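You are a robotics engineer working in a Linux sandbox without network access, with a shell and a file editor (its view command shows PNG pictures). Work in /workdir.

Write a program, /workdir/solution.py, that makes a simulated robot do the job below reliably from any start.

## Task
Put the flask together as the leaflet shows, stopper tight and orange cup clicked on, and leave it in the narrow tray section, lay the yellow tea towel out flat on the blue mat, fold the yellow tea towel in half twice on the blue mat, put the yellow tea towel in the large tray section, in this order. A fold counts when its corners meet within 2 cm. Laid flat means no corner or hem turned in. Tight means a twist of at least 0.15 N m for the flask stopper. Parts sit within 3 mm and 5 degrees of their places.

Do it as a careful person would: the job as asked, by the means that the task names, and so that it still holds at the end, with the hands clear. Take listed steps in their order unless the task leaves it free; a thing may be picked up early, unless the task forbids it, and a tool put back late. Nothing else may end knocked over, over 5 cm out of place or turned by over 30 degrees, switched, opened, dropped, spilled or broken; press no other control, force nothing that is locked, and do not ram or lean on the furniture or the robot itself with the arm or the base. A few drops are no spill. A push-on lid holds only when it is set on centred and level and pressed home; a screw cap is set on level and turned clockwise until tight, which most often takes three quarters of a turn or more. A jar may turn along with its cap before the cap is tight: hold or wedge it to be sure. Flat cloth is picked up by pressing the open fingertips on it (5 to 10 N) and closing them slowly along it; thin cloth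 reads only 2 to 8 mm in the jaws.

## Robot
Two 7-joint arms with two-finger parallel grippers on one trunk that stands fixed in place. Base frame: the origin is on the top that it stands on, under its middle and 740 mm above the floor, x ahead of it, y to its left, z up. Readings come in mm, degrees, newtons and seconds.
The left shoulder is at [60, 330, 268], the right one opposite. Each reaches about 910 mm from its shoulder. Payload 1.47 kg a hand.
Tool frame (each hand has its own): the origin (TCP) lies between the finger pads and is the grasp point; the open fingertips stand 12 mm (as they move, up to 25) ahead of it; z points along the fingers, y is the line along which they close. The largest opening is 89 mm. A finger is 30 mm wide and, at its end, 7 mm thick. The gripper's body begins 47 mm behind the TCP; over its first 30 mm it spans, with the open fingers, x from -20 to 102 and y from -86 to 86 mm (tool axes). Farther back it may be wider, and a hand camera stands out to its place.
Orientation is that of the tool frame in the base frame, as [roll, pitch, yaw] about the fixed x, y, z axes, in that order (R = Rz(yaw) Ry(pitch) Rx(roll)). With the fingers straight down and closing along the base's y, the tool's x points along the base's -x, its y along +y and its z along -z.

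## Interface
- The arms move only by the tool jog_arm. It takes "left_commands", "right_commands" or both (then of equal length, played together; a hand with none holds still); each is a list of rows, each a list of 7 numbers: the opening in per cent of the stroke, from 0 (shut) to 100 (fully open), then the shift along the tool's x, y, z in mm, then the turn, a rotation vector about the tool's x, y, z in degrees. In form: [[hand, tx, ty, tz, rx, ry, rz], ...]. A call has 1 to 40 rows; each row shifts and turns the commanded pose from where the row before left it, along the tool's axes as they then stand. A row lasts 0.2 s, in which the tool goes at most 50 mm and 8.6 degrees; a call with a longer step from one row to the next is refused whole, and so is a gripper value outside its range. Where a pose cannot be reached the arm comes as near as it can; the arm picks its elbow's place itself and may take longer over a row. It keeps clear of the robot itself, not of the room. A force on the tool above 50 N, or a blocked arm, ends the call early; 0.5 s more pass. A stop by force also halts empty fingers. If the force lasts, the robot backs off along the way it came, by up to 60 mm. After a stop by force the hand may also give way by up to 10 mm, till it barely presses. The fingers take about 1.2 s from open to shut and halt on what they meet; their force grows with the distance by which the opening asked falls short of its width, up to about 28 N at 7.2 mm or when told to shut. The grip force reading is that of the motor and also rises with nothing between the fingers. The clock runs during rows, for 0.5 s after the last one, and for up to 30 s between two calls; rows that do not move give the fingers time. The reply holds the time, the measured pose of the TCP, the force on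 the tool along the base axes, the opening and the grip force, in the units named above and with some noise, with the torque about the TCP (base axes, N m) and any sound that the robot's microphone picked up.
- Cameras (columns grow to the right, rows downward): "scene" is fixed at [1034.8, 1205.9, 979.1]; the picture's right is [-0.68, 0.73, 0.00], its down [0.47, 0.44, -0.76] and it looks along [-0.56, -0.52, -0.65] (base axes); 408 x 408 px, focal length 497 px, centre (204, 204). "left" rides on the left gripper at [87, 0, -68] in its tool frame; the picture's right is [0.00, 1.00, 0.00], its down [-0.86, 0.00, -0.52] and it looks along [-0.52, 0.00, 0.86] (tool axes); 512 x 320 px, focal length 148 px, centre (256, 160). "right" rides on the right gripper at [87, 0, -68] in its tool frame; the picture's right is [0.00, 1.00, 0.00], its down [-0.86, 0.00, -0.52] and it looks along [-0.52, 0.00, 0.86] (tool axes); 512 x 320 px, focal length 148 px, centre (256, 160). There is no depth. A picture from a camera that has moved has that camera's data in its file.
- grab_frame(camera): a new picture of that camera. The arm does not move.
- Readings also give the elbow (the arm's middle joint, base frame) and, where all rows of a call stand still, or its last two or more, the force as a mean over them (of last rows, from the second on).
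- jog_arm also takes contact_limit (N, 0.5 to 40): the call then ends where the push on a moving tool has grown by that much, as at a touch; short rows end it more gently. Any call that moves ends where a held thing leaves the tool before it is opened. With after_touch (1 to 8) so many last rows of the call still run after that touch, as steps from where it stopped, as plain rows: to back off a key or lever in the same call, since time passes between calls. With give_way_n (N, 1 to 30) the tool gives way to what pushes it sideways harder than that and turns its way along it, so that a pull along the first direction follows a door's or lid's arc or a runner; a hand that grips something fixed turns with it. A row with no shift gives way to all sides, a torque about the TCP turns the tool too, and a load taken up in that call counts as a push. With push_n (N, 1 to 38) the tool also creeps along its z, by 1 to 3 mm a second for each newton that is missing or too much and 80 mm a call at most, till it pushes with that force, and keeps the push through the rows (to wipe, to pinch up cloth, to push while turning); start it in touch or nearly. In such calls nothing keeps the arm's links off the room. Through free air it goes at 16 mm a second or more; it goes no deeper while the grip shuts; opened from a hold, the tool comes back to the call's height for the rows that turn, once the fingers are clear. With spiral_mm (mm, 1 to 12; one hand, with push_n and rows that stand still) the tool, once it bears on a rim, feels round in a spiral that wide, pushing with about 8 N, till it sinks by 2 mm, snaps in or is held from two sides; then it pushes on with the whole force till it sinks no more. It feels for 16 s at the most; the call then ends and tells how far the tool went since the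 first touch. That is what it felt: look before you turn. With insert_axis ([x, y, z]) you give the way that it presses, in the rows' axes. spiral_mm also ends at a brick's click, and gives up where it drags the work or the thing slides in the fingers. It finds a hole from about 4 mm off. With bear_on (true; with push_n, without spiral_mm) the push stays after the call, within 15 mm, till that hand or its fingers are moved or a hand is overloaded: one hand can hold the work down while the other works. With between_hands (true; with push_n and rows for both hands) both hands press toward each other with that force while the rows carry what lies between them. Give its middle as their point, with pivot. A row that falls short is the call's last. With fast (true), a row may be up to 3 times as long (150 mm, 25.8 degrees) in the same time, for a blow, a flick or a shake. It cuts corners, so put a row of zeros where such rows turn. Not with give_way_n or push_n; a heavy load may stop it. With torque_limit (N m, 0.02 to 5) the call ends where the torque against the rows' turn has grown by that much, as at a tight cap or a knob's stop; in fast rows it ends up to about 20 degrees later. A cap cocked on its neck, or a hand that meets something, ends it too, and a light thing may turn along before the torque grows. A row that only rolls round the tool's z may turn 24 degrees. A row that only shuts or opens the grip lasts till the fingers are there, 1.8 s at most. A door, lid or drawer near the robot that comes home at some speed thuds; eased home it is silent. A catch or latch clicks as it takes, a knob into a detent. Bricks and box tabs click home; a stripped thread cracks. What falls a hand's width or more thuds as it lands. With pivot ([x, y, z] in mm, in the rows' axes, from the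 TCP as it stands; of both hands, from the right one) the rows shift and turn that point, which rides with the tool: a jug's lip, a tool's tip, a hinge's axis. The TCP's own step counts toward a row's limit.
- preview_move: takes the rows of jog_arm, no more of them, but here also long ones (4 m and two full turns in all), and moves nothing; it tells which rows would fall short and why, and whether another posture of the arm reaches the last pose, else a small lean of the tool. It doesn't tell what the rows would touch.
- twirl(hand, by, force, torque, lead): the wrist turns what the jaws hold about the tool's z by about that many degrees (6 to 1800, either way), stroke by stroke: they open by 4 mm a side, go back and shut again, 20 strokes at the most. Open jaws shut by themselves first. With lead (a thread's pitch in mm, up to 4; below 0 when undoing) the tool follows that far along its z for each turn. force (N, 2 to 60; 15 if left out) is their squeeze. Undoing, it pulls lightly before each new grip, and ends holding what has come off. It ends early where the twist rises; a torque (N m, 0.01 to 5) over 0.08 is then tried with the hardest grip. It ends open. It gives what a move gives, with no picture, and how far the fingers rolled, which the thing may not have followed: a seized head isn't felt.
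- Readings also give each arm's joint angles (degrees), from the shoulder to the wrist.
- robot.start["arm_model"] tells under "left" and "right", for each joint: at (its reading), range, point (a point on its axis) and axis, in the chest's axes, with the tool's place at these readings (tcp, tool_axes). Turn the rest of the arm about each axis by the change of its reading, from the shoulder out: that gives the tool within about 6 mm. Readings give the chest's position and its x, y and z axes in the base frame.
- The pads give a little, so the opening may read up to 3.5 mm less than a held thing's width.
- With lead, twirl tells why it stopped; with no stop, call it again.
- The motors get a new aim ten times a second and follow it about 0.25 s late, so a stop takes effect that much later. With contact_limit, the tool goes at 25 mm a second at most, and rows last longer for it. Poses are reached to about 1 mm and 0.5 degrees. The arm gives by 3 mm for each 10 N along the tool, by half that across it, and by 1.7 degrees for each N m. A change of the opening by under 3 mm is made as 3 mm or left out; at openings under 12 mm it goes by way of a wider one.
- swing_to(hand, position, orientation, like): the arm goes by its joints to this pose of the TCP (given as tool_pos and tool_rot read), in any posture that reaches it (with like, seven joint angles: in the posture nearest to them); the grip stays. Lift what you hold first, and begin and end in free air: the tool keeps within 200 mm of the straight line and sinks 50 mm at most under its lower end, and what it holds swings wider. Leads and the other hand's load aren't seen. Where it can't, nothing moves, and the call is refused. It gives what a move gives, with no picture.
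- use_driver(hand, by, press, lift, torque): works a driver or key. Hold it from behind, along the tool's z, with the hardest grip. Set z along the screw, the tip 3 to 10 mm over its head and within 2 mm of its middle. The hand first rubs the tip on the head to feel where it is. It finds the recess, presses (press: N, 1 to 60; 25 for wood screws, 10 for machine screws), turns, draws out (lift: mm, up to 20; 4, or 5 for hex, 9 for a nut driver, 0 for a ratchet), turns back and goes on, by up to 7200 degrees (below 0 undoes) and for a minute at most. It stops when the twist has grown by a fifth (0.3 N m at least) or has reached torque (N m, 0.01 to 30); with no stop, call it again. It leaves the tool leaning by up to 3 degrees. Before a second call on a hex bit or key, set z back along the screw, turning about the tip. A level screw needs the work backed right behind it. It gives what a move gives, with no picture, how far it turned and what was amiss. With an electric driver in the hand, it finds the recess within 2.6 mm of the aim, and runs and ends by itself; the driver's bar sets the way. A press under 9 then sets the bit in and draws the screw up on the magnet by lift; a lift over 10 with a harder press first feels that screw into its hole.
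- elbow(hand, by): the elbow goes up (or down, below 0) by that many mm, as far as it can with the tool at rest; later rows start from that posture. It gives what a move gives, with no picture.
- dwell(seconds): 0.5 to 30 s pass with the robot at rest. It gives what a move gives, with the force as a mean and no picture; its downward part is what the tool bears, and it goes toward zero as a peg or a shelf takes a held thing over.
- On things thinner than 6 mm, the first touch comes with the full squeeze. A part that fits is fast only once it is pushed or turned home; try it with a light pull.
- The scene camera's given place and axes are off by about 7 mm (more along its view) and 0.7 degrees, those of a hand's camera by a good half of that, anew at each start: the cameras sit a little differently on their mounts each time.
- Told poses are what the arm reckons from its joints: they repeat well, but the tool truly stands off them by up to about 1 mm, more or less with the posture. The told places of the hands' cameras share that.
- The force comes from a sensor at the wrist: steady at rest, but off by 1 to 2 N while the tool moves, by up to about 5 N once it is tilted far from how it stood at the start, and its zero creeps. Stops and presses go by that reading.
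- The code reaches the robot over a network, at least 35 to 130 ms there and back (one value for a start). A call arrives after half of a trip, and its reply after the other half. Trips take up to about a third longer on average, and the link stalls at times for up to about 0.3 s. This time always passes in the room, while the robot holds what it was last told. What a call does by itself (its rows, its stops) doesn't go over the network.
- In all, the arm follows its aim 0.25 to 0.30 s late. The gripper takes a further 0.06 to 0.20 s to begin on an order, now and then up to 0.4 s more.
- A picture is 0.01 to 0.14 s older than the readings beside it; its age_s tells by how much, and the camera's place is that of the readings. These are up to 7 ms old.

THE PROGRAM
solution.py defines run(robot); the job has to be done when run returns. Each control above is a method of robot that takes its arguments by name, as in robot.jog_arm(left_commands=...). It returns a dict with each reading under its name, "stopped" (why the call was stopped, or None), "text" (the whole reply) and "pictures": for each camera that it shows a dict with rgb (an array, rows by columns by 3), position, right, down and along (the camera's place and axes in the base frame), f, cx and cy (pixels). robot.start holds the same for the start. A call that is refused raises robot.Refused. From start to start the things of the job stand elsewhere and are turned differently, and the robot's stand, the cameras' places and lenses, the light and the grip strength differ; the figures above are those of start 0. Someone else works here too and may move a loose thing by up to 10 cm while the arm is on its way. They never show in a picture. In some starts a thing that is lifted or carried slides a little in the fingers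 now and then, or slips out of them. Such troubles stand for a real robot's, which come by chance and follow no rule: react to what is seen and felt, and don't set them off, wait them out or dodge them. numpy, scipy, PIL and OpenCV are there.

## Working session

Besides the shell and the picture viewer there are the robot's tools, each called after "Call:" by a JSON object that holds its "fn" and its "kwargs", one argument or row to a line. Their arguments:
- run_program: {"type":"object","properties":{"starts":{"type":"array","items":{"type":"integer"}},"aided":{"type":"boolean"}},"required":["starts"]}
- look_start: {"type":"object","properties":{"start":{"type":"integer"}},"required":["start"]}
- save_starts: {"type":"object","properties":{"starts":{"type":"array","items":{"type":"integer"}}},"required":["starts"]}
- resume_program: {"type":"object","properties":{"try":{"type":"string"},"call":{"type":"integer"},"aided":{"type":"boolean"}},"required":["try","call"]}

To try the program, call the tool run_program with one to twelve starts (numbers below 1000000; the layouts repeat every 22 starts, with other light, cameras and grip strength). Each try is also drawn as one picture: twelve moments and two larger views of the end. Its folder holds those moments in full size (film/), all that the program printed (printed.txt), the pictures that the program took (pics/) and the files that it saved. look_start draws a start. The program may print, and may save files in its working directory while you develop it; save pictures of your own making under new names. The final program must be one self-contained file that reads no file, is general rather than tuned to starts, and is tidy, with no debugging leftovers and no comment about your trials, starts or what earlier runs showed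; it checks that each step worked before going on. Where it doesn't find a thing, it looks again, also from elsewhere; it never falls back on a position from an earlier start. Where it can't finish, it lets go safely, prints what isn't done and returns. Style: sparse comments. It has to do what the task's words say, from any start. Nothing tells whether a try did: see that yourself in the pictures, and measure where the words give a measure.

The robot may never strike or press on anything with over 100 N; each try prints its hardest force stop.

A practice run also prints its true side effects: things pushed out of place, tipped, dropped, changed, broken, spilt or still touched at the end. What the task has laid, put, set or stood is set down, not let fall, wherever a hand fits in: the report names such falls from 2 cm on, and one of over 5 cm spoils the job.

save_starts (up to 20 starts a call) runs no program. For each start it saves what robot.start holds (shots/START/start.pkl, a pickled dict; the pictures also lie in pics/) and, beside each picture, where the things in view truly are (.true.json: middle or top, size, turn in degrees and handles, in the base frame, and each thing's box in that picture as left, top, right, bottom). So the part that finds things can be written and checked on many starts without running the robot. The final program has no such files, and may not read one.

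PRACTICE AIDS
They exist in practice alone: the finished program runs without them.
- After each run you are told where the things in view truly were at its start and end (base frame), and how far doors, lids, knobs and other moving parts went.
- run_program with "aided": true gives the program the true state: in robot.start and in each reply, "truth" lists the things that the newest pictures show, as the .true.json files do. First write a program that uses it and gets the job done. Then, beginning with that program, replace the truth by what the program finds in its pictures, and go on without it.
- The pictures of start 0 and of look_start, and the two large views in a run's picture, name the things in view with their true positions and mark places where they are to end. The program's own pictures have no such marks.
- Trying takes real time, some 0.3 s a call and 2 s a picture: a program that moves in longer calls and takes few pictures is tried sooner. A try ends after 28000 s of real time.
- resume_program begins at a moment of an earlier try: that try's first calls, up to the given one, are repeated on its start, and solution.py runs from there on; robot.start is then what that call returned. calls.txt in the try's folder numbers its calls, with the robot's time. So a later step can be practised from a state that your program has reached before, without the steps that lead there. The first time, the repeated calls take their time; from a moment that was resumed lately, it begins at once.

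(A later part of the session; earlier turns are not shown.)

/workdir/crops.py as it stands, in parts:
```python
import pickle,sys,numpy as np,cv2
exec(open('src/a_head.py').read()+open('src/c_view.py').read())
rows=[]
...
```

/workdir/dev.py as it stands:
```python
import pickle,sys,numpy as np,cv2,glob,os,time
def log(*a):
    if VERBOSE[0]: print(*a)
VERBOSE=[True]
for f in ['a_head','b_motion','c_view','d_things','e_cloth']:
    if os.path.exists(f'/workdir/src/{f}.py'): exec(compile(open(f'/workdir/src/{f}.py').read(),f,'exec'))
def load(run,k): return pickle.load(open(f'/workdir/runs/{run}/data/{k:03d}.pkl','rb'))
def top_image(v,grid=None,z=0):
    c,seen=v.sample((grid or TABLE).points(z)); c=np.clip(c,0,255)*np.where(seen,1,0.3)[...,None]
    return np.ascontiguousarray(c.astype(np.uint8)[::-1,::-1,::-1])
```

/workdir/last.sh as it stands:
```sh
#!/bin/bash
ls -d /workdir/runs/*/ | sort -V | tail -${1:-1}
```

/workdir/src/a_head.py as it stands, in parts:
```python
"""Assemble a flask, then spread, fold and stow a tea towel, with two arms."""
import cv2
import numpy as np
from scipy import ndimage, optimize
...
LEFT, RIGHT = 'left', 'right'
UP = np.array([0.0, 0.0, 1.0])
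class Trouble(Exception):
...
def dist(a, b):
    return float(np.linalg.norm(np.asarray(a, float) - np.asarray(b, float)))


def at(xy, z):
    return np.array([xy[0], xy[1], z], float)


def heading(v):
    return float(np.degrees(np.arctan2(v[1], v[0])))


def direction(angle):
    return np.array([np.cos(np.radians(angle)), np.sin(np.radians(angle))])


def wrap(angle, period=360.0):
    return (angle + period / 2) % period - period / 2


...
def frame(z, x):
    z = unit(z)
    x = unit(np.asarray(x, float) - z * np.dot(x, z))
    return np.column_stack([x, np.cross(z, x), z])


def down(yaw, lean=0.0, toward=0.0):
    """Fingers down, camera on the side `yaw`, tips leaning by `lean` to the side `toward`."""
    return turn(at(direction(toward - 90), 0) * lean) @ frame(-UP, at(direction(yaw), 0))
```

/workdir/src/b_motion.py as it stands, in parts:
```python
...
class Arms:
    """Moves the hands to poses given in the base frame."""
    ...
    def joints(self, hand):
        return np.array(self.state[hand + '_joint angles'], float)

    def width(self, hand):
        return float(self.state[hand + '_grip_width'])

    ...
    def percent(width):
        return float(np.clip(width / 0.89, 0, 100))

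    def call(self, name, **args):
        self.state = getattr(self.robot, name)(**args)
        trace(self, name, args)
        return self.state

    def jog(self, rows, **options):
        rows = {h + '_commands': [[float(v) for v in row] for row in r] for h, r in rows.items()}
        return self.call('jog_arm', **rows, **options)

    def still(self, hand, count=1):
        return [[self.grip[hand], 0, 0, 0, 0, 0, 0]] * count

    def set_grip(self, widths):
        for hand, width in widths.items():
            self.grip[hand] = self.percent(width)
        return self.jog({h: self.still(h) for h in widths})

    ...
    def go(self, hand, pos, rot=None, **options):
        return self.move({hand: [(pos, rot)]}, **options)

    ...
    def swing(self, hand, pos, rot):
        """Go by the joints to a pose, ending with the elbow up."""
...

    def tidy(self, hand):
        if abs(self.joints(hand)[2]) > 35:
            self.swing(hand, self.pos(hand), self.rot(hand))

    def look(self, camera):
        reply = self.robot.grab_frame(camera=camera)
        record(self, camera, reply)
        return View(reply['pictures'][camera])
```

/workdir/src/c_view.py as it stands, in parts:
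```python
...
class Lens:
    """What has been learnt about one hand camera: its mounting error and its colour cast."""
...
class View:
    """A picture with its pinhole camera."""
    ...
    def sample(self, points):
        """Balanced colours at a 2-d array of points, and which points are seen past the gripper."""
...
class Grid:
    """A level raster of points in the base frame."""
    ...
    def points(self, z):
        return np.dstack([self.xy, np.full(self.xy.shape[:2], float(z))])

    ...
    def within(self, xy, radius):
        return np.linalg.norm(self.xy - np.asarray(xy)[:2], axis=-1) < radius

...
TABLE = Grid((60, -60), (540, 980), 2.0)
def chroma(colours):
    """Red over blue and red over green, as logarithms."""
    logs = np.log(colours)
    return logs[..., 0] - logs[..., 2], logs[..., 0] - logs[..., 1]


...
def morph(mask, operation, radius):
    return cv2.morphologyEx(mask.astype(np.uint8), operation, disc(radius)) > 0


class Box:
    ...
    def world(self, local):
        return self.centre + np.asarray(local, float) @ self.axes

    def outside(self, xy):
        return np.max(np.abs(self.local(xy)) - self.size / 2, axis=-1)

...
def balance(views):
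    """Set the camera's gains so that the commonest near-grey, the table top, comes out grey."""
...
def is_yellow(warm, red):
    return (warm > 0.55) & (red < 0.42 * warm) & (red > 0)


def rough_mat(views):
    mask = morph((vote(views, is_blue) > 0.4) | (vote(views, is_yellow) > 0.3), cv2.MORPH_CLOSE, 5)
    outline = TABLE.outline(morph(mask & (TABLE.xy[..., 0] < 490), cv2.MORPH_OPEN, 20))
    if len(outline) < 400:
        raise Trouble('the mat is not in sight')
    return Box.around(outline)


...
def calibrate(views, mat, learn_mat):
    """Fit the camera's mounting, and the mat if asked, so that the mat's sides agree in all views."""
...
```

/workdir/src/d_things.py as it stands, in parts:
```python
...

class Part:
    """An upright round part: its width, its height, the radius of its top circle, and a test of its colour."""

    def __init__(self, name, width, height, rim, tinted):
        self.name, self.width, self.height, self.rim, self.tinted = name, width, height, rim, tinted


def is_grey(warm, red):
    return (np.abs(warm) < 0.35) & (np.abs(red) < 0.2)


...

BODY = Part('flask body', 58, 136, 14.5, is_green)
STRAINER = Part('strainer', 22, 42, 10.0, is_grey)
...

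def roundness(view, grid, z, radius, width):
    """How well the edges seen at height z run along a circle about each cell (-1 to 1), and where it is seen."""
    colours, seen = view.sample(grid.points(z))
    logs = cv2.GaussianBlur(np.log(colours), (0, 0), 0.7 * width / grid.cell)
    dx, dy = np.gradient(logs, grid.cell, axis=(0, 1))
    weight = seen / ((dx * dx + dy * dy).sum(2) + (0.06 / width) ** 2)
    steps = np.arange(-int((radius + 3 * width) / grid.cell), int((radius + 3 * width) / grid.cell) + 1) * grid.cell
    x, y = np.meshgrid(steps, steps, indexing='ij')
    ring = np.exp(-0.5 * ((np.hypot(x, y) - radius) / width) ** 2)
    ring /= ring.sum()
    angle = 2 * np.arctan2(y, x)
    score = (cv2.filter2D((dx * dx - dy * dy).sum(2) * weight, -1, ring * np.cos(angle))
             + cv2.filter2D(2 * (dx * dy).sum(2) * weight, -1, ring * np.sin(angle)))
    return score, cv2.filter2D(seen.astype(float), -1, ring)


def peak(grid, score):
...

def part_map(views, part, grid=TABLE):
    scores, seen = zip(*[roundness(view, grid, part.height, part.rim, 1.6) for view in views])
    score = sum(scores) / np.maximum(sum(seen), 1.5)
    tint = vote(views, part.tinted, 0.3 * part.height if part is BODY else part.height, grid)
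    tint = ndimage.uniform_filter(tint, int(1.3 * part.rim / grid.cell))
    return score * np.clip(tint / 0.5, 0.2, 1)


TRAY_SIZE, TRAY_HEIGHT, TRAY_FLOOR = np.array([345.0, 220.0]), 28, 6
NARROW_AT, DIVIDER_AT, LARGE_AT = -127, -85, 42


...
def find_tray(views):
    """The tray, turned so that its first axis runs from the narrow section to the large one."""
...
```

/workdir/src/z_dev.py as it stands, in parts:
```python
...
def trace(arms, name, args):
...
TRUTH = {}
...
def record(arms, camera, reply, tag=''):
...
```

```bash
cd /workdir && python3 - <<'E'
s=open('src/b_motion.py').read()
a=s.index('    def tidy')
s=s[:a]+'''    def tidy(self, hand):
        if abs(self.joints(hand)[2]) > 35:
            self.swing(hand, self.pos(hand), self.rot(hand))

    def settle(self, hand, pos, rot=None, **options):
        """Go to a pose and trim what the arm is still off by."""
        rot = self.rot(hand) if rot is None else rot
        for _ in range(3):
            self.go(hand, pos, rot, hold=1, **options)
            if self.state['stopped'] or dist(self.pos(hand), pos) < 0.7:
                break
        return dist(self.pos(hand), pos) < 3

    def rise(self, hand, z):
        if self.pos(hand)[2] < z - 3:
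            self.go(hand, at(self.pos(hand), z))

    def travel(self, hand, pos, rot, over):
        """Go to a pose, crossing the table no lower than `over`."""
        self.rise(hand, over)
        self.go(hand, at(pos, max(over, pos[2])), rot, around=True)
        self.tidy(hand)
        if not self.settle(hand, pos, rot):
            raise Trouble(f'the {hand} hand did not get to {np.round(pos)}')

    def feel(self, hand, z, limit=3):
        """Go straight down to z, or to the first touch; tell whether there was one."""
        self.go(hand, at(self.pos(hand), z), step=5, contact_limit=limit)
        return bool(self.state['stopped'])

    def push(self, hand, force, **options):
        return self.jog({hand: self.still(hand, 5)}, push_n=force, **options)

    def tips(self, hand):
        """Height of the fingertips of a hand that points down."""
        return self.pos(hand)[2] - fingers(self.width(hand))

    def picture(self, camera):
        reply = self.robot.grab_frame(camera=camera)
        record(self, camera, reply)
        return reply['pictures'][camera]


def fingers(width):
    """How far the fingertips stand ahead of the TCP at an opening."""
    return float(np.interp(width, [25, 40, 58, 75, 89], [25, 24, 21, 17, 12]))
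'''
open('src/b_motion.py','w').write(s)
s=open('src/d_things.py').read()
a=s.index('class Part'); b=s.index('def is_grey')
s=s[:a]+'''class Part(NamedTuple):
    """An upright round part, in mm."""
    name: str
    tinted: Callable
    width: float
    height: float
    rim: float          # radius of the circle that its top shows
    depth: float        # how far down the fingertips take it
    set_on: float       # its top above the flask's foot when it is let go
    home: float         # its top above the flask's foot when it is in place


'''+s[b:]
a=s.index("BODY = Part"); b=s.index('def roundness')
s=s[:a]+'''BODY = Part('flask body', is_green, 58, 136, 14.5, 56, 136, 136)
STRAINER = Part('strainer', is_grey, 22, 42, 10.0, 18, 156, 146)
STOPPER = Part('stopper', is_grey, 39, 31, 18.5, 22, 156, 149)
WHITE_CUP = Part('white cup', is_grey, 47, 40, 22.0, 26, 157, 157)
ORANGE_CUP = Part('orange cup', is_orange, 58, 52, 27.5, 32, 169, 164)
FLASK = ORANGE_CUP._replace(name='flask', height=164, depth=56)
PARTS = BODY, ORANGE_CUP, WHITE_CUP, STOPPER, STRAINER


'''+s[b:]
s=s.replace("def part_map(views, part, grid=TABLE):","def part_map(views, part, grid):")
s=s.replace('''

TRAY_SIZE,''','''

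def find_parts(views, parts, taken=()):
    """Where each part most likely stands; `taken` lists (place, radius) where none can be."""
    places, taken = {}, list(taken)
    for part in parts:
        score = part_map(views, part, TABLE)
        for xy, radius in taken:
            score[TABLE.within(xy, radius + part.width / 2 - 4)] = 0
        xy, best = peak(TABLE, score)
        log('part', part.name, xy.round(1), round(best, 2))
        if best > 0.3:
            places[part] = xy
            taken.append((xy, part.width / 2))
    return places


def find_top(view, part, near, z):
    """The middle of a part's top circle close to a guess, or None."""
    grid = Grid(near - 60, near + 60, 0.6)
    score = roundness(view, grid, z, part.rim, 1.0)[0]
    xy, best = peak(grid, np.where(grid.within(near, 12), score, 0))
    log('top', part.name, xy.round(1), round(best, 2))
    return xy if best > 0.3 and dist(xy, near) < 11 else None


TRAY_SIZE,''',1)
open('src/d_things.py','w').write(s)
s=open('src/a_head.py').read()
s=s.replace("import cv2\n","from typing import Callable, NamedTuple\n\nimport cv2\n")
open('src/a_head.py','w').write(s)
E
cat > src/e_cloth.py <<'E'


# ---------------------------------------------------------------- the towel in pictures

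def is_cream(warm, red):
    return (warm > 0.1) & (red < 0.42 * warm + 0.03) & (red > -0.05)


def towel_mask(view, mat, z=3, grid=TABLE):
    colours, seen = view.sample(grid.points(z))
    warm, red = chroma(colours)
    yellow = morph(is_yellow(warm, red) & seen & (grid.xy[..., 1] < 925), cv2.MORPH_OPEN, 1)
    pale = is_cream(warm, red) | ((mat.outside(grid.xy) < -6) & (warm > 0) & (red > -0.05))
    near = morph(yellow, cv2.MORPH_DILATE, round(16 / grid.cell))
    mask = morph(morph(yellow, cv2.MORPH_CLOSE, round(9 / grid.cell)) | (pale & near & seen), cv2.MORPH_OPEN, 1)
    labels, count = ndimage.label(mask)
    if not count:
        return mask
    sizes = ndimage.sum(yellow, labels, range(1, count + 1))
    return ndimage.binary_fill_holes(labels == 1 + np.argmax(sizes))
E
cat > src/f_bench.py <<'E'


# ---------------------------------------------------------------- the work place

PARK = at((330, -120), 300), down(50)
LEFT_VIEWS = [((330, 600, 260), 90), ((350, 620, 260), 0), ((330, 600, 240), -90), ((330, 380, 360), 0)]
RIGHT_VIEWS = [((350, 130, 240), 90), ((350, 130, 300), 0), ((380, 100, 200), -70)]


class Bench:
    """The arms with their cameras, and where the mat and the tray are."""

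    def __init__(self, robot):
        self.arms = Arms(robot)
        self.lens = {LEFT: Lens(), RIGHT: Lens()}
        self.mat = self.tray = None

    def look(self, hand):
        return View(self.arms.picture(hand), self.lens[hand])

    def tour(self, hand, poses, shift=(0, 0, 0)):
        views = []
        for pos, yaw in poses:
            self.arms.rise(hand, 240 if self.arms.pos(hand)[0] > 200 else 330)
            self.arms.go(hand, np.add(pos, shift), down(yaw), around=True, hold=2)
            views.append(self.look(hand))
        self.arms.tidy(hand)
        return views

    def park(self):
        self.arms.rise(RIGHT, 170)
        self.arms.go(RIGHT, *PARK, around=True)
        self.arms.tidy(RIGHT)

    def survey(self):
        """Look the table over with both hands and true up their cameras; gives the left hand's views."""
        self.arms.set_grip({LEFT: 89, RIGHT: 89})
        views = self.tour(LEFT, LEFT_VIEWS[:2])
        others = self.tour(RIGHT, RIGHT_VIEWS)
        self.park()
        views += self.tour(LEFT, LEFT_VIEWS[2:])
        close = self.tour(LEFT, [((400, 400, 180), 130)])
        balance(views)
        balance(others)
        self.mat = calibrate(views + close, rough_mat(views), learn_mat=True)
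        calibrate(others, self.mat, learn_mat=False)
        self.tray = find_tray(views)
        return views
E
cat > src/g_flask.py <<'E'


# ---------------------------------------------------------------- the flask

HOLD_HEADING, HOLD_HEIGHT = 100.0, 65.0
WORK_YAW = HOLD_HEADING - 180


class FlaskWork:
    """The left hand builds the flask on a free spot while the right hand holds its body."""

    def __init__(self, bench, views):
        self.bench, self.arms = bench, bench.arms
        self.places = find_parts(views, PARTS)
        self.spot = self.free_spot(TABLE.xy[towel_mask(views[-1], bench.mat)])
        self.foot = 1.0 if bench.mat.outside(self.spot) < 25 else 0.0
        self.neck = self.spot
        self.in_hand = np.zeros(3)

    def free_spot(self, towel):
        things = np.vstack([towel[::7], *self.places.values()])
        low = self.bench.mat.centre[1] - self.bench.mat.size[1] / 2

        def room(xy):
            hand = xy - np.outer(np.arange(0, 200, 20), direction(HOLD_HEADING))
            return min(np.linalg.norm(things[:, None] - hand, axis=2).min(), 120) - 0.2 * dist(xy, (435, low + 140))

        return max((np.array([x, y]) for x in (420, 435, 470) for y in np.arange(low + 90, 300, 15)), key=room)

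    def inspect(self, part, near, top):
        """Two pictures half a turn apart give a top's middle in line with the tool; None if it is not there."""
        arms, found = self.arms, []
        outward = arms.outward(LEFT, near)
        now = wrap(heading(arms.rot(LEFT)[:, 0]) - arms.outward(LEFT, arms.pos(LEFT)))
        for side in (90, -90) if now > 0 else (-90, 90):
            if found:
                arms.settle(LEFT, at(near, top + 90), down(outward + side))
            else:
                arms.travel(LEFT, at(near, top + 90), down(outward + side), over=225)
            found.append(find_top(self.bench.look(LEFT), part, near, top))
            if found[-1] is None:
                return None
        tr(part)
        return np.mean(found, axis=0) if dist(*found) < 12 else None

    def locate(self, part):
        for attempt in range(4):
            if part in self.places:
                xy = self.inspect(part, self.places[part], part.height)
                if xy is not None:
                    self.places[part] = xy
                    return xy
            views = self.bench.tour(LEFT, LEFT_VIEWS, shift=(25 * attempt, -30 * attempt, 0))
            missing = [p for p in PARTS if p in self.places or p is part]
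            self.places = find_parts(views, missing, [(self.spot, 45)])
        raise Trouble(f'the {part.name} was not found')

    def grasp_yaw(self, part, xy, opening):
        """The turn of the hand that leaves its fingers most room."""
        def room(yaw):
            tips = np.array([xy + direction(yaw + 90) * side * (opening / 2 + out) + direction(yaw) * along
                             for side in (-1, 1) for out in (0, 12) for along in (-15, 0, 15)])
            gaps = [np.linalg.norm(tips - place, axis=1).min() - other.width / 2
                    for other, place in self.places.items() if other is not part]
            return min(14, self.bench.tray.outside(tips).min(), *gaps) - 0.02 * abs(yaw)
        return 0 if part is BODY else max(range(-80, 101, 10), key=room)

    def holds(self, part):
        return abs(self.arms.width(LEFT) - part.width + 1) < 4

    def grasp(self, part, top, yaw, opening):
        arms = self.arms
        arms.grip[LEFT] = arms.percent(opening)
        level = top[2] - part.depth + fingers(part.width)
        arms.settle(LEFT, at(top, top[2] + 40), down(yaw))
        if not arms.feel(LEFT, level, 4) and arms.settle(LEFT, at(top, level)):
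            arms.set_grip({LEFT: 0})
            if self.holds(part):
                self.in_hand = arms.rot(LEFT).T @ (top - arms.pos(LEFT)) * (1, 0, 1)
                return True
            arms.set_grip({LEFT: opening})
        arms.rise(LEFT, top[2] + 90)
        return False

    def pick(self, part):
        for _ in range(4):
            xy = self.locate(part)
            opening = min(part.width + 24, 89)
            if self.grasp(part, at(xy, part.height), self.grasp_yaw(part, xy, opening), opening):
                return
        raise Trouble(f'the {part.name} could not be gripped')

    def carry(self, part, top, yaw):
        """Bring the held part's top to a place, over the other things; tell whether it is still held."""
        arms, rot = self.arms, down(yaw)
        goal = top - rot @ self.in_hand
        over = max(goal[2], 75 + part.height + self.in_hand[2])
        for pos, turned in ((at(arms.pos(LEFT), over), None), (at(goal, over), rot)):
            arms.go(LEFT, pos, turned, step=35, around=True)
            if not self.holds(part):
                return False
        arms.tidy(LEFT)
        arms.settle(LEFT, goal, rot)
        return self.holds(part)

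    def top_held(self):
        return self.arms.pos(LEFT)[2] - self.in_hand[2]

    def let_go(self, part):
        self.arms.set_grip({LEFT: min(part.width + 20, 89)})
        self.arms.go(LEFT, at(self.arms.pos(LEFT), self.top_held() + 45), step=25)

    def stand(self, part, xy, floor, yaw):
        """Carry the held part to a place and stand it there."""
        if not self.carry(part, at(xy, floor + part.height + 40), yaw):
            return False
        self.arms.feel(LEFT, floor + part.height + self.in_hand[2] - 6, 4)
        log('stand', part.name, self.top_held() - part.height - floor)
        held = self.holds(part)
        self.let_go(part)
        return held

    def hold_pose(self, back, z):
        along = at(direction(HOLD_HEADING), 0)
        return at(self.spot, z) - along * back, frame(along, UP)

    def set_up(self):
        """Stand the body on the work spot and take it in the right hand."""
        arms = self.arms
        for _ in range(3):
            self.pick(BODY)
            if not arms.swing(RIGHT, *self.hold_pose(200, 210)):
                raise Trouble('the right hand cannot turn to the flask')
            if self.stand(BODY, self.spot, self.foot, WORK_YAW):
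                self.places[BODY] = self.spot
                self.spot = self.locate(BODY)
                break
        del self.places[BODY]
        arms.go(RIGHT, *self.hold_pose(75, HOLD_HEIGHT), step=30)
        arms.settle(RIGHT, *self.hold_pose(6, HOLD_HEIGHT), step=15, contact_limit=5)
        arms.set_grip({RIGHT: 0})
        if abs(arms.width(RIGHT) - BODY.width) > 5:
            raise Trouble('the right hand missed the flask')
        self.neck = self.inspect(BODY, self.spot, self.foot + BODY.height)
        if self.neck is None:
            raise Trouble('the neck of the flask was not found')

    def set_on(self, part, stack):
        """Fetch a part and lower it onto the flask, whose top is at `stack`."""
        arms = self.arms
        for _ in range(4):
            self.pick(part)
            if self.carry(part, at(self.neck, self.foot + stack + part.height + 12), WORK_YAW):
                break
        else:
            raise Trouble(f'the {part.name} keeps slipping away')
        del self.places[part]
        goal = self.foot + part.set_on
        level = goal + self.in_hand[2] - (0 if part is STRAINER else 4)
        for _ in range(3):
            touched = arms.feel(LEFT, level)
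            log('set on', part.name, touched, self.top_held() - goal); tr(part)
            if self.top_held() < goal + 6:
                return
            arms.push(LEFT, 9, spiral_mm=5)
        raise Trouble(f'the {part.name} does not go on')

    def press(self, part, force):
        """Press on the flask's top with the shut fingertips; tell whether the part is home."""
        arms = self.arms
        arms.grip[LEFT] = 0
        arms.settle(LEFT, at(self.neck, self.foot + part.set_on + 45), down(WORK_YAW))
        arms.set_grip({LEFT: 0})
        arms.feel(LEFT, self.foot + part.home + 18, 2)
        if force:
            arms.push(LEFT, force)
        top = arms.tips(LEFT) - self.foot
        log('press', part.name, top, top - part.home); tr(part)
        arms.rise(LEFT, self.foot + part.home + 60)
        return abs(top - part.home) < 3

    def screw(self):
        arms = self.arms
        arms.push(LEFT, 8)
        for _ in range(3):
            arms.call('twirl', hand=LEFT, by=1000, force=28, torque=0.3, lead=3)
            log(arms.state['text'][-600:]); tr(STOPPER)
            if 'twist' in arms.state['text']:
                break
        arms.grip[LEFT] = arms.percent(arms.width(LEFT))
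        arms.set_grip({LEFT: 0})
        arms.jog({LEFT: [[0, 0, 0, 0, 0, 0, 3]] * 10}, torque_limit=0.3)
        log('moment', arms.state['left_moment']); tr(STOPPER)

    def stow(self):
        arms, bench = self.arms, self.bench
        if not self.grasp(FLASK, at(self.neck, self.foot + FLASK.height), WORK_YAW, 82):
            raise Trouble('the flask could not be gripped')
        arms.set_grip({RIGHT: 89})
        arms.go(RIGHT, *self.hold_pose(75, HOLD_HEIGHT), step=30)
        arms.go(RIGHT, *self.hold_pose(200, 210))
        self.stand(FLASK, bench.tray.world((NARROW_AT, 0)), TRAY_FLOOR, 0)
        arms.rise(LEFT, 260)
        arms.swing(RIGHT, *PARK)
        bench.look(LEFT)
        for part in PARTS: tr(part)

    def run(self):
        self.set_up()
        stack = BODY.height
        for part in STRAINER, STOPPER, WHITE_CUP, ORANGE_CUP:
            self.set_on(part, stack)
            if part is STOPPER:
                self.screw()
            if part is ORANGE_CUP:
                self.arms.push(LEFT, 14)
            self.let_go(part)
            self.press(part, 26 if part is ORANGE_CUP else 0)
            stack = part.home
        self.stow()
E
cat >> src/z_dev.py <<'E'
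TNAME = {'strainer': 'tea strainer', 'stopper': 'flask stopper', 'flask': 'orange cup'}
def tr(part):
    t = TRUTH.get(TNAME.get(part.name, part.name))
    if t: log('   TRUTH', part.name, t['centre'], t['tilt'], t['yaw'], t['foot_top_z'])
E
cat > src/x6.py <<'E'

def run(robot):
    bench = Bench(robot)
    try:
        FlaskWork(bench, bench.survey()).run()
    except Trouble as why:
        print(why)
E
cat > mk.sh <<'E'
#!/bin/bash
# usage: mk.sh files...   (dev build)
cd /workdir/src; cat a_head.py b_motion.py c_view.py d_things.py e_cloth.py f_bench.py g_flask.py $(ls h_towel.py 2>/dev/null) z_dev.py "$@" > ../solution.py
cd ..; python3 -c "import solution"; rm -f trace.txt
E
./mk.sh x6.py
```

```text
(no output)
```

Call:
{"fn": "run_program", "kwargs": {
  "starts": [1,4,7],
  "aided": true
}}

```text
start 1: the program ran to its end; ended at 417 s after 186 calls; force stops 0; side effects: none; picture: runs/010_start1/film.png
truly, at the start (base frame, mm): narrow tray section top [153.0, 777.0, 6.0], turned 89.0 degrees; flask body middle [123.0, 606.0, 68.0], turned -93.0 degrees; tea strainer middle [488.0, 498.0, 21.0], turned 26.0 degrees; white cup middle [411.0, 600.0, 20.0], turned 16.0 degrees; flask stopper middle [303.0, 589.0, 16.0], turned 112.0 degrees; orange cup middle [205.0, 606.0, 26.0], turned 107.0 degrees; yellow tea towel middle [307.0, 326.0, 22.0], its own corners [[324.0, 290.0, 2.0], [247.0, 247.0, 6.0], [317.0, 298.0, 38.0], [418.0, 430.0, 2.0]], 24% lying open; blue mat top [267.0, 277.0, 1.0], turned 90.0 degrees; large tray section top [322.0, 773.0, 6.0], turned 89.0 degrees; flask leaflet middle [-40.0, 652.0, 133.0], turned 89.0 degrees; picnic tray middle [280.0, 774.0, 14.0], turned 89.0 degrees; green shorts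 middle [281.0, -122.0, 30.0], its own corners (two of the hem, then the upper outer ends) [[232.0, -80.0, 1.0], [252.0, -188.0, 1.0], [270.0, -208.0, 35.0], [178.0, -118.0, 2.0]], the middle of its top edge [308.0, -204.0, 49.0], 23% lying open
truly, at the end (base frame, mm): flask body middle [156.0, 778.0, 74.0], turned -119.0 degrees; orange cup middle [156.0, 778.0, 144.0], turned 52.0 degrees; yellow tea towel middle [307.0, 326.0, 22.0], its own corners [[324.0, 290.0, 2.0], [247.0, 247.0, 6.0], [317.0, 298.0, 38.0], [418.0, 430.0, 2.0]], 24% lying open; blue mat top [267.0, 277.0, 1.0], turned 90.0 degrees; large tray section top [322.0, 773.0, 6.0], turned 89.0 degrees; green shorts middle [281.0, -122.0, 30.0], its own corners (two of the hem, then the upper outer ends) [[232.0, -80.0, 1.0], [252.0, -188.0, 1.0], [270.0, -208.0, 35.0], [178.0, -118.0, 2.0]], the middle of its top edge [308.0, -204.0, 49.0], 23% lying open; picnic tray middle [280.0, 774.0, 14.0], turned 89.0 degrees; flask leaflet middle [-40.0, 652.0, 133.0], turned 89.0 degrees; long divider middle [172.0, 1111.0, 27.0], turned 180.0 degrees; short divider middle [172.0, 1143.0, 27.0], turned -180.0 degrees
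solution.py:889: UserWarning: Gimbal lock detected. Setting third angle to zero since it is not possible to uniquely determine all angles.
  self.set_up()

start 4: the program ran to its end; ended at 418 s after 206 calls; force stops 0; side effects: pressed on window with the arm or base; picture: runs/010_start4/film.png
truly, at the start (base frame, mm): narrow tray section top [147.0, 817.0, 6.0], turned 95.0 degrees; flask body middle [84.0, 646.0, 68.0], turned -161.0 degrees; tea strainer middle [474.0, 630.0, 21.0], turned -133.0 degrees; white cup middle [248.0, 626.0, 20.0], turned 17.0 degrees; flask stopper middle [356.0, 645.0, 16.0], turned -67.0 degrees; orange cup middle [169.0, 645.0, 26.0], turned 98.0 degrees; yellow tea towel middle [300.0, 405.0, 18.0], its own corners [[337.0, 373.0, 2.0], [263.0, 321.0, 2.0], [177.0, 523.0, 2.0], [395.0, 544.0, 2.0]], 32% lying open; blue mat top [267.0, 327.0, 1.0], turned 90.0 degrees; large tray section top [316.0, 831.0, 6.0], turned 95.0 degrees; flask leaflet middle [-75.0, 638.0, 133.0], turned 89.0 degrees; picnic tray middle [274.0, 827.0, 14.0], turned 95.0 degrees; green shorts middle [281.0, -72.0, 30.0], its own corners (two of the hem, then the upper outer ends) [[232.0, -30.0, 1.0], [252.0, -138.0, 1.0], [270.0, -158.0, 35.0], [178.0, -68.0, 2.0]], the middle of its top edge [308.0, -154.0, 49.0], 23% lying open
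truly, at the end (base frame, mm): flask body middle [149.0, 817.0, 74.0], turned -167.0 degrees; orange cup middle [149.0, 817.0, 144.0], turned 139.0 degrees; yellow tea towel middle [300.0, 405.0, 18.0], its own corners [[337.0, 373.0, 2.0], [263.0, 321.0, 2.0], [177.0, 523.0, 2.0], [395.0, 544.0, 2.0]], 32% lying open; blue mat top [267.0, 327.0, 1.0], turned 90.0 degrees; large tray section top [316.0, 831.0, 6.0], turned 95.0 degrees; green shorts middle [281.0, -72.0, 30.0], its own corners (two of the hem, then the upper outer ends) [[232.0, -30.0, 1.0], [252.0, -138.0, 1.0], [270.0, -158.0, 35.0], [178.0, -68.0, 2.0]], the middle of its top edge [308.0, -154.0, 49.0], 23% lying open; picnic tray middle [274.0, 827.0, 14.0], turned 95.0 degrees; flask leaflet middle [-75.0, 638.0, 133.0], turned 89.0 degrees; long divider middle [172.0, 1161.0, 27.0], turned 180.0 degrees; folded beige shorts middle [286.0, -433.0, 24.0], turned 91.0 degrees; short divider middle [172.0, 1193.0, 27.0], turned -180.0 degrees; folded blue shorts middle [294.0, -430.0, 8.0], turned 89.0 degrees
solution.py:889: UserWarning: Gimbal lock detected. Setting third angle to zero since it is not possible to uniquely determine all angles.
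  self.set_up()

start 7: the program ran to its end; ended at 420 s after 193 calls; force stops 0; side effects: pressed on window with the arm or base; picture: runs/010_start7/film.png
truly, at the start (base frame, mm): narrow tray section top [174.0, 774.0, 6.0], turned 92.0 degrees; flask body middle [129.0, 602.0, 68.0], turned 78.0 degrees; tea strainer middle [499.0, 586.0, 21.0], turned 38.0 degrees; white cup middle [288.0, 591.0, 20.0], turned 71.0 degrees; flask stopper middle [398.0, 590.0, 16.0], turned -27.0 degrees; orange cup middle [211.0, 595.0, 26.0], turned 96.0 degrees; yellow tea towel middle [287.0, 313.0, 20.0], its own corners [[329.0, 278.0, 2.0], [247.0, 232.0, 2.0], [202.0, 308.0, 2.0], [369.0, 470.0, 2.0]], 30% lying open; blue mat top [267.0, 277.0, 1.0], turned 90.0 degrees; large tray section top [343.0, 780.0, 6.0], turned 92.0 degrees; flask leaflet middle [-47.0, 659.0, 133.0], turned 88.0 degrees; green shorts middle [281.0, -122.0, 30.0], its own corners (two of the hem, then the upper outer ends) [[232.0, -80.0, 1.0], [252.0, -188.0, 1.0], [270.0, -208.0, 35.0], [178.0, -118.0, 2.0]], the middle of its top edge [308.0, -204.0, 49.0], 23% lying open; picnic tray middle [301.0, 778.0, 14.0], turned 92.0 degrees
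truly, at the end (base frame, mm): flask body middle [177.0, 774.0, 74.0], turned 44.0 degrees; orange cup middle [177.0, 774.0, 144.0], turned 104.0 degrees; yellow tea towel middle [287.0, 313.0, 20.0], its own corners [[329.0, 278.0, 2.0], [247.0, 232.0, 2.0], [202.0, 308.0, 2.0], [369.0, 470.0, 2.0]], 30% lying open; blue mat top [267.0, 277.0, 1.0], turned 90.0 degrees; large tray section top [343.0, 780.0, 6.0], turned 92.0 degrees; green shorts middle [281.0, -122.0, 30.0], its own corners (two of the hem, then the upper outer ends) [[232.0, -80.0, 1.0], [252.0, -188.0, 1.0], [270.0, -208.0, 35.0], [178.0, -118.0, 2.0]], the middle of its top edge [308.0, -204.0, 49.0], 23% lying open; picnic tray middle [301.0, 778.0, 14.0], turned 92.0 degrees; flask leaflet middle [-47.0, 659.0, 133.0], turned 88.0 degrees; long divider middle [172.0, 1111.0, 27.0], turned 180.0 degrees; short divider middle [172.0, 1143.0, 27.0], turned 180.0 degrees
solution.py:889: UserWarning: Gimbal lock detected. Setting third angle to zero since it is not possible to uniquely determine all angles.
  self.set_up()
```

```bash
cd /workdir; for d in $(./last.sh 3); do echo $d; grep -v '^  \[\|PIC\|^calib\|^left\|^right\|^chest' $d/trace.txt | cut -c1-220 | head -70; done
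```

```text
/workdir/runs/010_start1/
tray [280.8 775.2  -1.  344.4 214.1] [1.5663953542508513, 0.03171859502689012]
part flask body [123.2 605.4] 0.74
part orange cup [205.9 606.6] 0.9
part white cup [411.5 600.6] 0.79
part stopper [303.5 589.7] 0.58
part strainer [489.8 497.7] 0.61
top flask body [124.6 607.3] 0.68
top flask body [123.9 604. ] 0.75
   TRUTH flask body [123.0, 606.0, 68.0] 0 -93.0 [0.0, 136.0]
stand flask body -0.3111973380347308
top flask body [436.8 155.6] 0.66
top flask body [437.3 153.3] 0.7
   TRUTH flask body [436.0, 154.0, 69.0] 0 161.0 [1.0, 137.0]
top flask body [439.2 154.5] 0.66
top flask body [438.3 155.9] 0.64
   TRUTH flask body [438.0, 155.0, 69.0] 0 160.0 [1.0, 137.0]
top strainer [487.3 497. ] 0.82
top strainer [489.3 498. ] 0.78
   TRUTH strainer [488.0, 498.0, 21.0] 0 26.0 [0.0, 42.0]
set on strainer True 19.200885491622756
   TRUTH strainer [488.0, 498.0, 21.0] 0 26.0 [0.0, 42.0]
set on strainer True -1.4991145083772608
   TRUTH strainer [488.0, 498.0, 21.0] 0 26.0 [0.0, 42.0]
press strainer 146.3 0.30000000000001137
   TRUTH strainer [488.0, 498.0, 21.0] 0 26.0 [0.0, 42.0]
top stopper [302.6 588.9] 0.74
top stopper [303.3 590.6] 0.72
   TRUTH stopper [303.0, 589.0, 16.0] 0 112.0 [0.0, 31.0]
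set on stopper True 11.799788468603765
   TRUTH stopper [303.0, 589.0, 16.0] 0 112.0 [0.0, 31.0]
set on stopper True -1.700211531396235
   TRUTH stopper [303.0, 589.0, 16.0] 0 112.0 [0.0, 31.0]
5.9, 565.0]
hardest press of base, trunk or arm so far: 61 N
stops so far: 2
fingers rolled: 750.0
strokes: 7
stopped: the twist at the wrist rose to the torque asked for
   TRUTH stopper [303.0, 589.0, 16.0] 0 112.0 [0.0, 31.0]
moment [0.06, -0.03, 0.4]
   TRUTH stopper [303.0, 589.0, 16.0] 0 112.0 [0.0, 31.0]
press stopper 148.9 -0.09999999999999432
   TRUTH stopper [303.0, 589.0, 16.0] 0 112.0 [0.0, 31.0]
top white cup [410.9 599.8] 0.79
top white cup [412.1 601.1] 0.65
   TRUTH white cup [411.0, 600.0, 20.0] 0 16.0 [0.0, 40.0]
set on white cup True 32.39905080744484
   TRUTH white cup [411.0, 600.0, 20.0] 0 16.0 [0.0, 40.0]
set on white cup True -0.10094919255516288
   TRUTH white cup [411.0, 600.0, 20.0] 0 16.0 [0.0, 40.0]
press white cup 156.5 -0.5
   TRUTH white cup [411.0, 600.0, 20.0] 0 16.0 [0.0, 40.0]
top orange cup [204.8 606.3] 0.89
top orange cup [204.8 607.9] 0.81
   TRUTH orange cup [205.0, 606.0, 26.0] 0 107.0 [0.0, 52.0]
set on orange cup True 0.2998353882485105
   TRUTH orange cup [205.0, 606.0, 26.0] 0 107.0 [0.0, 52.0]
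press orange cup 163.6 -0.4000000000000057
   TRUTH orange cup [205.0, 606.0, 26.0] 0 107.0 [0.0, 52.0]
stand flask -0.0931656825447078
   TRUTH flask body [156.0, 778.0, 74.0] 0 -119.0 [6.0, 142.0]
   TRUTH orange cup [156.0, 778.0, 144.0] 0 52.0 [118.0, 170.0]
   TRUTH white cup [156.0, 779.0, 143.0] 0 20.0 [123.0, 163.0]
   TRUTH stopper [156.0, 778.0, 140.0] 0 95.0 [124.0, 155.0]
   TRUTH strainer [156.0, 777.0, 131.0] 0 29.0 [110.0, 152.0]
/workdir/runs/010_start4/
tray [274.1 827.6   5.  344.2 213.6] [1.2403542558223544, 0.022993807380836895]
part flask body [ 82.8 645.5] 0.63
part orange cup [169.6 643.7] 0.87
part white cup [248.3 624.8] 0.88
part stopper [356.5 644.1] 0.61
part strainer [474.1 628.7] 0.63
top flask body [ 84.3 645. ] 0.73
top flask body [ 83.9 645.7] 0.71
   TRUTH flask body [84.0, 646.0, 68.0] 0 -161.0 [0.0, 136.0]
stand flask body 0.30336957112939444
top flask body [436.8 199.2] 0.59
top flask body [436.1 198.8] 0.71
   TRUTH flask body [437.0, 200.0, 69.0] 0 108.0 [1.0, 137.0]
top flask body [438.2 200.1] 0.67
top flask body [436.3 200.2] 0.6
   TRUTH flask body [437.0, 200.0, 69.0] 0 108.0 [1.0, 137.0]
top strainer [474.9 629. ] 0.84
top strainer [473.9 628.9] 0.79
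   TRUTH strainer [474.0, 630.0, 21.0] 0 -133.0 [0.0, 42.0]
set on strainer False -0.3015695809438057
   TRUTH strainer [474.0, 630.0, 21.0] 0 -133.0 [0.0, 42.0]
press strainer 145.2 -0.8000000000000114
   TRUTH strainer [474.0, 630.0, 21.0] 0 -133.0 [0.0, 42.0]
top stopper [356.2 644.2] 0.57
top stopper [355.9 644.2] 0.73
   TRUTH stopper [356.0, 645.0, 16.0] 0 -67.0 [0.0, 31.0]
top stopper [356.  632.5] 0.02
part orange cup [169.6 643.6] 0.86
part white cup [248.3 624.7] 0.87
part stopper [451.1 492.5] 0.65
top stopper [450.9 492.6] 0.61
top stopper [450.8 493. ] 0.62
   TRUTH stopper [451.0, 493.0, 17.0] 0 -128.0 [1.0, 32.0]
set on stopper True 9.099571309330287
   TRUTH stopper [451.0, 493.0, 17.0] 0 -128.0 [1.0, 32.0]
set on stopper True -1.6004286906697303
   TRUTH stopper [451.0, 493.0, 17.0] 0 -128.0 [1.0, 32.0]
1.0, 317.0, 565.0]
hardest press of base, trunk or arm so far: 91 N
stops so far: 2
fingers rolled: 733.0
strokes: 7
stopped: the twist at the wrist rose to the torque asked for
   TRUTH stopper [451.0, 493.0, 17.0] 0 -128.0 [1.0, 32.0]
moment [-0.15, 0.35, -0.08]
   TRUTH stopper [451.0, 493.0, 17.0] 0 -128.0 [1.0, 32.0]
press stopper 148.8 -0.19999999999998863
   TRUTH stopper [451.0, 493.0, 17.0] 0 -128.0 [1.0, 32.0]
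top white cup [248.5 624.8] 0.86
top white cup [247.7 624.7] 0.85
   TRUTH white cup [248.0, 626.0, 20.0] 0 17.0 [0.0, 40.0]
set on white cup True -0.09935190715472686
   TRUTH white cup [248.0, 626.0, 20.0] 0 17.0 [0.0, 40.0]
press white cup 156.4 -0.5999999999999943
   TRUTH white cup [248.0, 626.0, 20.0] 0 17.0 [0.0, 40.0]
top orange cup [169.4 643.8] 0.84
top orange cup [168.5 643.4] 0.81
   TRUTH orange cup [169.0, 645.0, 26.0] 0 98.0 [0.0, 52.0]
set on orange cup True -1.8019957099434691
   TRUTH orange cup [169.0, 645.0, 26.0] 0 98.0 [0.0, 52.0]
press orange cup 163.6 -0.4000000000000057
   TRUTH orange cup [169.0, 645.0, 26.0] 0 98.0 [0.0, 52.0]
stand flask -0.29993820736197563
   TRUTH flask body [149.0, 817.0, 74.0] 0 -167.0 [6.0, 142.0]
   TRUTH orange cup [149.0, 817.0, 144.0] 0 139.0 [118.0, 170.0]
   TRUTH white cup [148.0, 818.0, 143.0] 0 18.0 [123.0, 163.0]
   TRUTH stopper [149.0, 817.0, 140.0] 0 -140.0 [124.0, 155.0]
   TRUTH strainer [149.0, 817.0, 131.0] 0 -131.0 [110.0, 152.0]
/workdir/runs/010_start7/
tray [303.9 778.6   1.8 340.6 214.7] [1.491998530088333, 0.05550890051218671]
part flask body [129.3 602.4] 0.56
part orange cup [212.9 594.8] 0.81
part white cup [289.9 590.5] 0.85
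part stopper [399.4 590. ] 0.59
part strainer [501.8 585.3] 0.51
top flask body [129.8 601.2] 0.74
top flask body [127.8 603.3] 0.66
   TRUTH flask body [129.0, 602.0, 68.0] 0 78.0 [0.0, 136.0]
stand flask body 0.4023478831502132
top flask body [435.6 150.6] 0.62
top flask body [431.9 151.6] 0.77
   TRUTH flask body [434.0, 151.0, 69.0] 0 -26.0 [1.0, 137.0]
top flask body [435.7 150.4] 0.75
top flask body [436.  150.9] 0.63
   TRUTH flask body [434.0, 151.0, 69.0] 0 -26.0 [1.0, 137.0]
top strainer [500.9 586.6] 0.8
top strainer [500.  585.4] 0.59
   TRUTH strainer [499.0, 586.0, 21.0] 0 38.0 [0.0, 42.0]
set on strainer True 19.299424590740273
   TRUTH strainer [499.0, 586.0, 21.0] 0 38.0 [0.0, 42.0]
set on strainer True -1.2005754092597272
   TRUTH strainer [499.0, 586.0, 21.0] 0 38.0 [0.0, 42.0]
press strainer 145.6 -0.4000000000000057
   TRUTH strainer [499.0, 586.0, 21.0] 0 38.0 [0.0, 42.0]
top stopper [399.3 590.9] 0.71
top stopper [397.2 589.6] 0.7
   TRUTH stopper [398.0, 590.0, 16.0] 0 -27.0 [0.0, 31.0]
set on stopper True 11.299584815052356
   TRUTH stopper [398.0, 590.0, 16.0] 0 -27.0 [0.0, 31.0]
set on stopper True -0.40041518494763295
   TRUTH stopper [398.0, 590.0, 16.0] 0 -27.0 [0.0, 31.0]
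1.9, 563.9]
hardest press of base, trunk or arm so far: 98 N
stops so far: 2
fingers rolled: 726.0
strokes: 7
stopped: the twist at the wrist rose to the torque asked for
   TRUTH stopper [398.0, 590.0, 16.0] 0 -27.0 [0.0, 31.0]
moment [-0.13, 0.36, -0.17]
   TRUTH stopper [398.0, 590.0, 16.0] 0 -27.0 [0.0, 31.0]
press stopper 148.7 -0.30000000000001137
   TRUTH stopper [398.0, 590.0, 16.0] 0 -27.0 [0.0, 31.0]
top white cup [289.9 591.3] 0.79
top white cup [287.9 589.8] 0.8
   TRUTH white cup [288.0, 591.0, 20.0] 0 71.0 [0.0, 40.0]
set on white cup True 31.099379675140995
   TRUTH white cup [288.0, 591.0, 20.0] 0 71.0 [0.0, 40.0]
set on white cup True -0.0006203248589997656
   TRUTH white cup [288.0, 591.0, 20.0] 0 71.0 [0.0, 40.0]
press white cup 156.4 -0.5999999999999943
   TRUTH white cup [288.0, 591.0, 20.0] 0 71.0 [0.0, 40.0]
top orange cup [212.8 595.6] 0.81
top orange cup [210.3 594.2] 0.77
   TRUTH orange cup [211.0, 595.0, 26.0] 0 96.0 [0.0, 52.0]
set on orange cup True 0.09866207601612587
   TRUTH orange cup [211.0, 595.0, 26.0] 0 96.0 [0.0, 52.0]
press orange cup 163.4 -0.5999999999999943
   TRUTH orange cup [211.0, 595.0, 26.0] 0 96.0 [0.0, 52.0]
stand flask 0.2999138114829236
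   TRUTH flask body [177.0, 774.0, 74.0] 0 44.0 [6.0, 142.0]
   TRUTH orange cup [177.0, 774.0, 144.0] 0 104.0 [118.0, 170.0]
   TRUTH white cup [177.0, 775.0, 143.0] 0 73.0 [123.0, 163.0]
   TRUTH stopper [177.0, 774.0, 140.0] 0 -49.0 [124.0, 155.0]
   TRUTH strainer [178.0, 774.0, 131.0] 0 36.0 [110.0, 152.0]
```

```bash
cd /workdir; for s in 1 4 7; do grep -n -B2 'blocked\|stopped.*arm' runs/010_start$s/trace.txt | cut -c1-330 | head -12; echo; done; grep -A22 'TRUTH stopper \[356' runs/010_start4/trace.txt | cut -c1-200 | head -16; head -c 600 runs/010_start4/calls.txt
```

```text
36-  PIC 9 left
37-top flask body [124.6 607.3] 0.68
38:  [47.4|47] jog_arm  L p[120.0,607.0,225.5] r[-180,0,42] F[0.1,0.1,0.0] M0.01 w88.7 g0 q[-20,-56,-45,147,-36,82,0] ['the left forearm leant on something, up to 61 N', 'stopped in row 17 (left hand): the arm was blocked (forearm on something outside); the commanded pose is now the measured one']
--
40-top flask body [123.9 604. ] 0.75
41-   TRUTH flask body [123.0, 606.0, 68.0] 0 -93.0 [0.0, 136.0]
42:  [50.1|51] jog_arm  L p[119.2,608.5,205.9] r[-180,1,26] F[0.0,-0.1,0.1] M0.0 w81.9 g0 q[-20,-55,-47,150,-38,79,-16] ['the left forearm leant on something, up to 61 N', 'stopped in row 4 (left hand): the arm was blocked (forearm on something outside); the commanded pose is now the measured one']

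38-  PIC 9 left
39-top flask body [ 84.3 645. ] 0.73
40:  [49.4|52] jog_arm  L p[79.3,646.1,225.5] r[-179,1,25] F[-0.2,0.0,0.4] M-0.01 w88.8 g0 q[-20,-55,-51,142,-41,82,-24] ['the left forearm leant on something, up to 91 N', 'stopped in row 20 (left hand): the arm was blocked (forearm on something outside); the commanded pose is now the measured one']
--
42-top flask body [ 83.9 645.7] 0.71
43-   TRUTH flask body [84.0, 646.0, 68.0] 0 -161.0 [0.0, 136.0]
44:  [51.9|54] jog_arm  L p[78.2,646.8,199.2] r[-180,1,12] F[-0.2,0.0,0.2] M-0.02 w81.9 g0 q[-20,-53,-54,145,-43,78,-36] ['the left forearm leant on something, up to 68 N', 'stopped in row 4 (left hand): the arm was blocked (forearm on something outside); the commanded pose is now the measured one']

35-  PIC 9 left
36-top flask body [129.8 601.2] 0.74
37:  [46.1|48] jog_arm  L p[126.6,603.8,225.7] r[-180,0,40] F[-0.3,-0.1,0.0] M-0.01 w88.8 g0 q[-19,-56,-44,148,-36,82,0] ['the left forearm leant on something, up to 60 N', 'stopped in row 17 (left hand): the arm was blocked (forearm on something outside); the commanded pose is now the measured one']
--
39-top flask body [127.8 603.3] 0.66
40-   TRUTH flask body [129.0, 602.0, 68.0] 0 78.0 [0.0, 136.0]
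41:  [48.5|50] jog_arm  L p[126.3,605.5,206.5] r[-180,0,24] F[-0.4,-0.2,0.0] M-0.01 w82.0 g0 q[-17,-58,-48,150,-40,80,-14] ['the left forearm leant on something, up to 98 N', 'stopped in row 4 (left hand): the arm was blocked (forearm on something outside); the commanded pose is now the measured one']

   TRUTH stopper [356.0, 645.0, 16.0] 0 -67.0 [0.0, 31.0]
  [161.1|217] jog_arm  L p[356.4,644.5,72.1] r[180,0,0] F[-0.4,-0.1,0.5] M0.0 w63.2 g0 q[-39,8,-8,136,2,36,-48] 
  [162.1|219] jog_arm  L p[356.0,643.7,71.2] r[180,0,0] F[-0.4,0.3,0.8] M0.01 w63.2 g0 q[-39,8,-8,136,2,36,-48] 
  [164.3|224] jog_arm {'contact_limit': 4} L p[356.4,643.9,32.9] r[180,0,0] F[-0.1,-0.3,0.4] M0.01 w63.2 g0 q[-39,14,-7,137,3,30,-49] 
  [165.3|226] jog_arm  L p[355.6,644.5,32.9] r[-180,0,0] F[-0.4,-0.3,0.6] M0.01 w63.2 g0 q[-39,14,-7,137,3,30,-49] 
  [167.1|230] jog_arm  L p[355.8,644.7,32.9] r[-180,0,0] F[-0.3,-0.2,1.2] M0.0 w38.7 g28 q[-39,14,-7,137,3,29,-49] 
  [168.7|234] jog_arm  L p[354.8,644.1,191.7] r[-180,0,0] F[-0.5,0.0,0.0] M-0.01 w38.7 g28 q[-38,-5,-9,129,-1,56,-46] 
  [170.7|239] jog_arm  L p[462.6,430.6,192.1] r[-180,0,-40] F[-0.3,-0.3,0.6] M-0.02 w0.0 g7 q[-20,-8,6,132,1,56,-55] ['heard: thud', 'stopped in row 8 (left hand): the held thing left the tool; the co
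  [171.4|241] jog_arm  L p[462.7,429.8,225.3] r[-180,0,-40] F[0.0,-0.3,0.6] M-0.01 w0.0 g21 q[-20,-10,6,128,1,62,-55] 
  [174.0|247] jog_arm  L p[356.6,644.5,225.2] r[180,0,-43] F[0.1,-0.2,0.3] M-0.01 w0.0 g22 q[-32,-7,-14,125,-2,62,-89] 
  [176.2|252] jog_arm  L p[355.3,644.6,121.4] r[-180,0,-43] F[0.0,-0.2,0.8] M0.0 w0.0 g22 q[-32,2,-15,134,1,44,-91] 
  [177.2|254] jog_arm  L p[356.9,644.9,120.4] r[-180,0,-43] F[-0.1,-0.1,0.5] M0.0 w0.0 g22 q[-32,2,-14,134,1,44,-91] 
  [178.2|256] jog_arm  L p[355.7,643.7,121.5] r[-180,0,-43] F[-0.3,0.1,0.5] M-0.01 w0.0 g22 q[-32,2,-14,134,1,44,-90] 
  PIC 19 left
top stopper [356.  632.5] 0.02
  [179.4|260] jog_arm  L p[355.5,644.3,240.3] r[-180,0,-43] F[-0.1,-0.4,0.7] M-0.01 w0.0 g22 q[-32,-8,-14,124,-2,64,-88] 
1 0.8 s jog_arm
2 1.8 s jog_arm
3 5.0 s jog_arm
4 5.0 s grab_frame
5 8.2 s jog_arm
6 8.2 s grab_frame
7 11.4 s jog_arm
8 11.5 s grab_frame
9 14.7 s jog_arm
10 14.7 s grab_frame
11 17.5 s jog_arm
12 17.6 s grab_frame
13 21.2 s jog_arm
14 24.4 s jog_arm
15 24.4 s grab_frame
16 27.6 s jog_arm
17 27.7 s grab_frame
18 31.9 s jog_arm
19 31.9 s grab_frame
20 34.1 s swing_to
21 36.5 s jog_arm
22 39.9 s jog_arm
23 41.7 s jog_arm
24 42.7 s jog_arm
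25 43.7 s jog_arm
26 43.7 s grab_frame
27 49.4 s jog_arm
28 49.5 s grab_frame
29 51.9 s jog_arm
30 56.4 s jog_arm
31 57.4 s jog_arm
32 59.4 s jog_arm
33 63.0 
```

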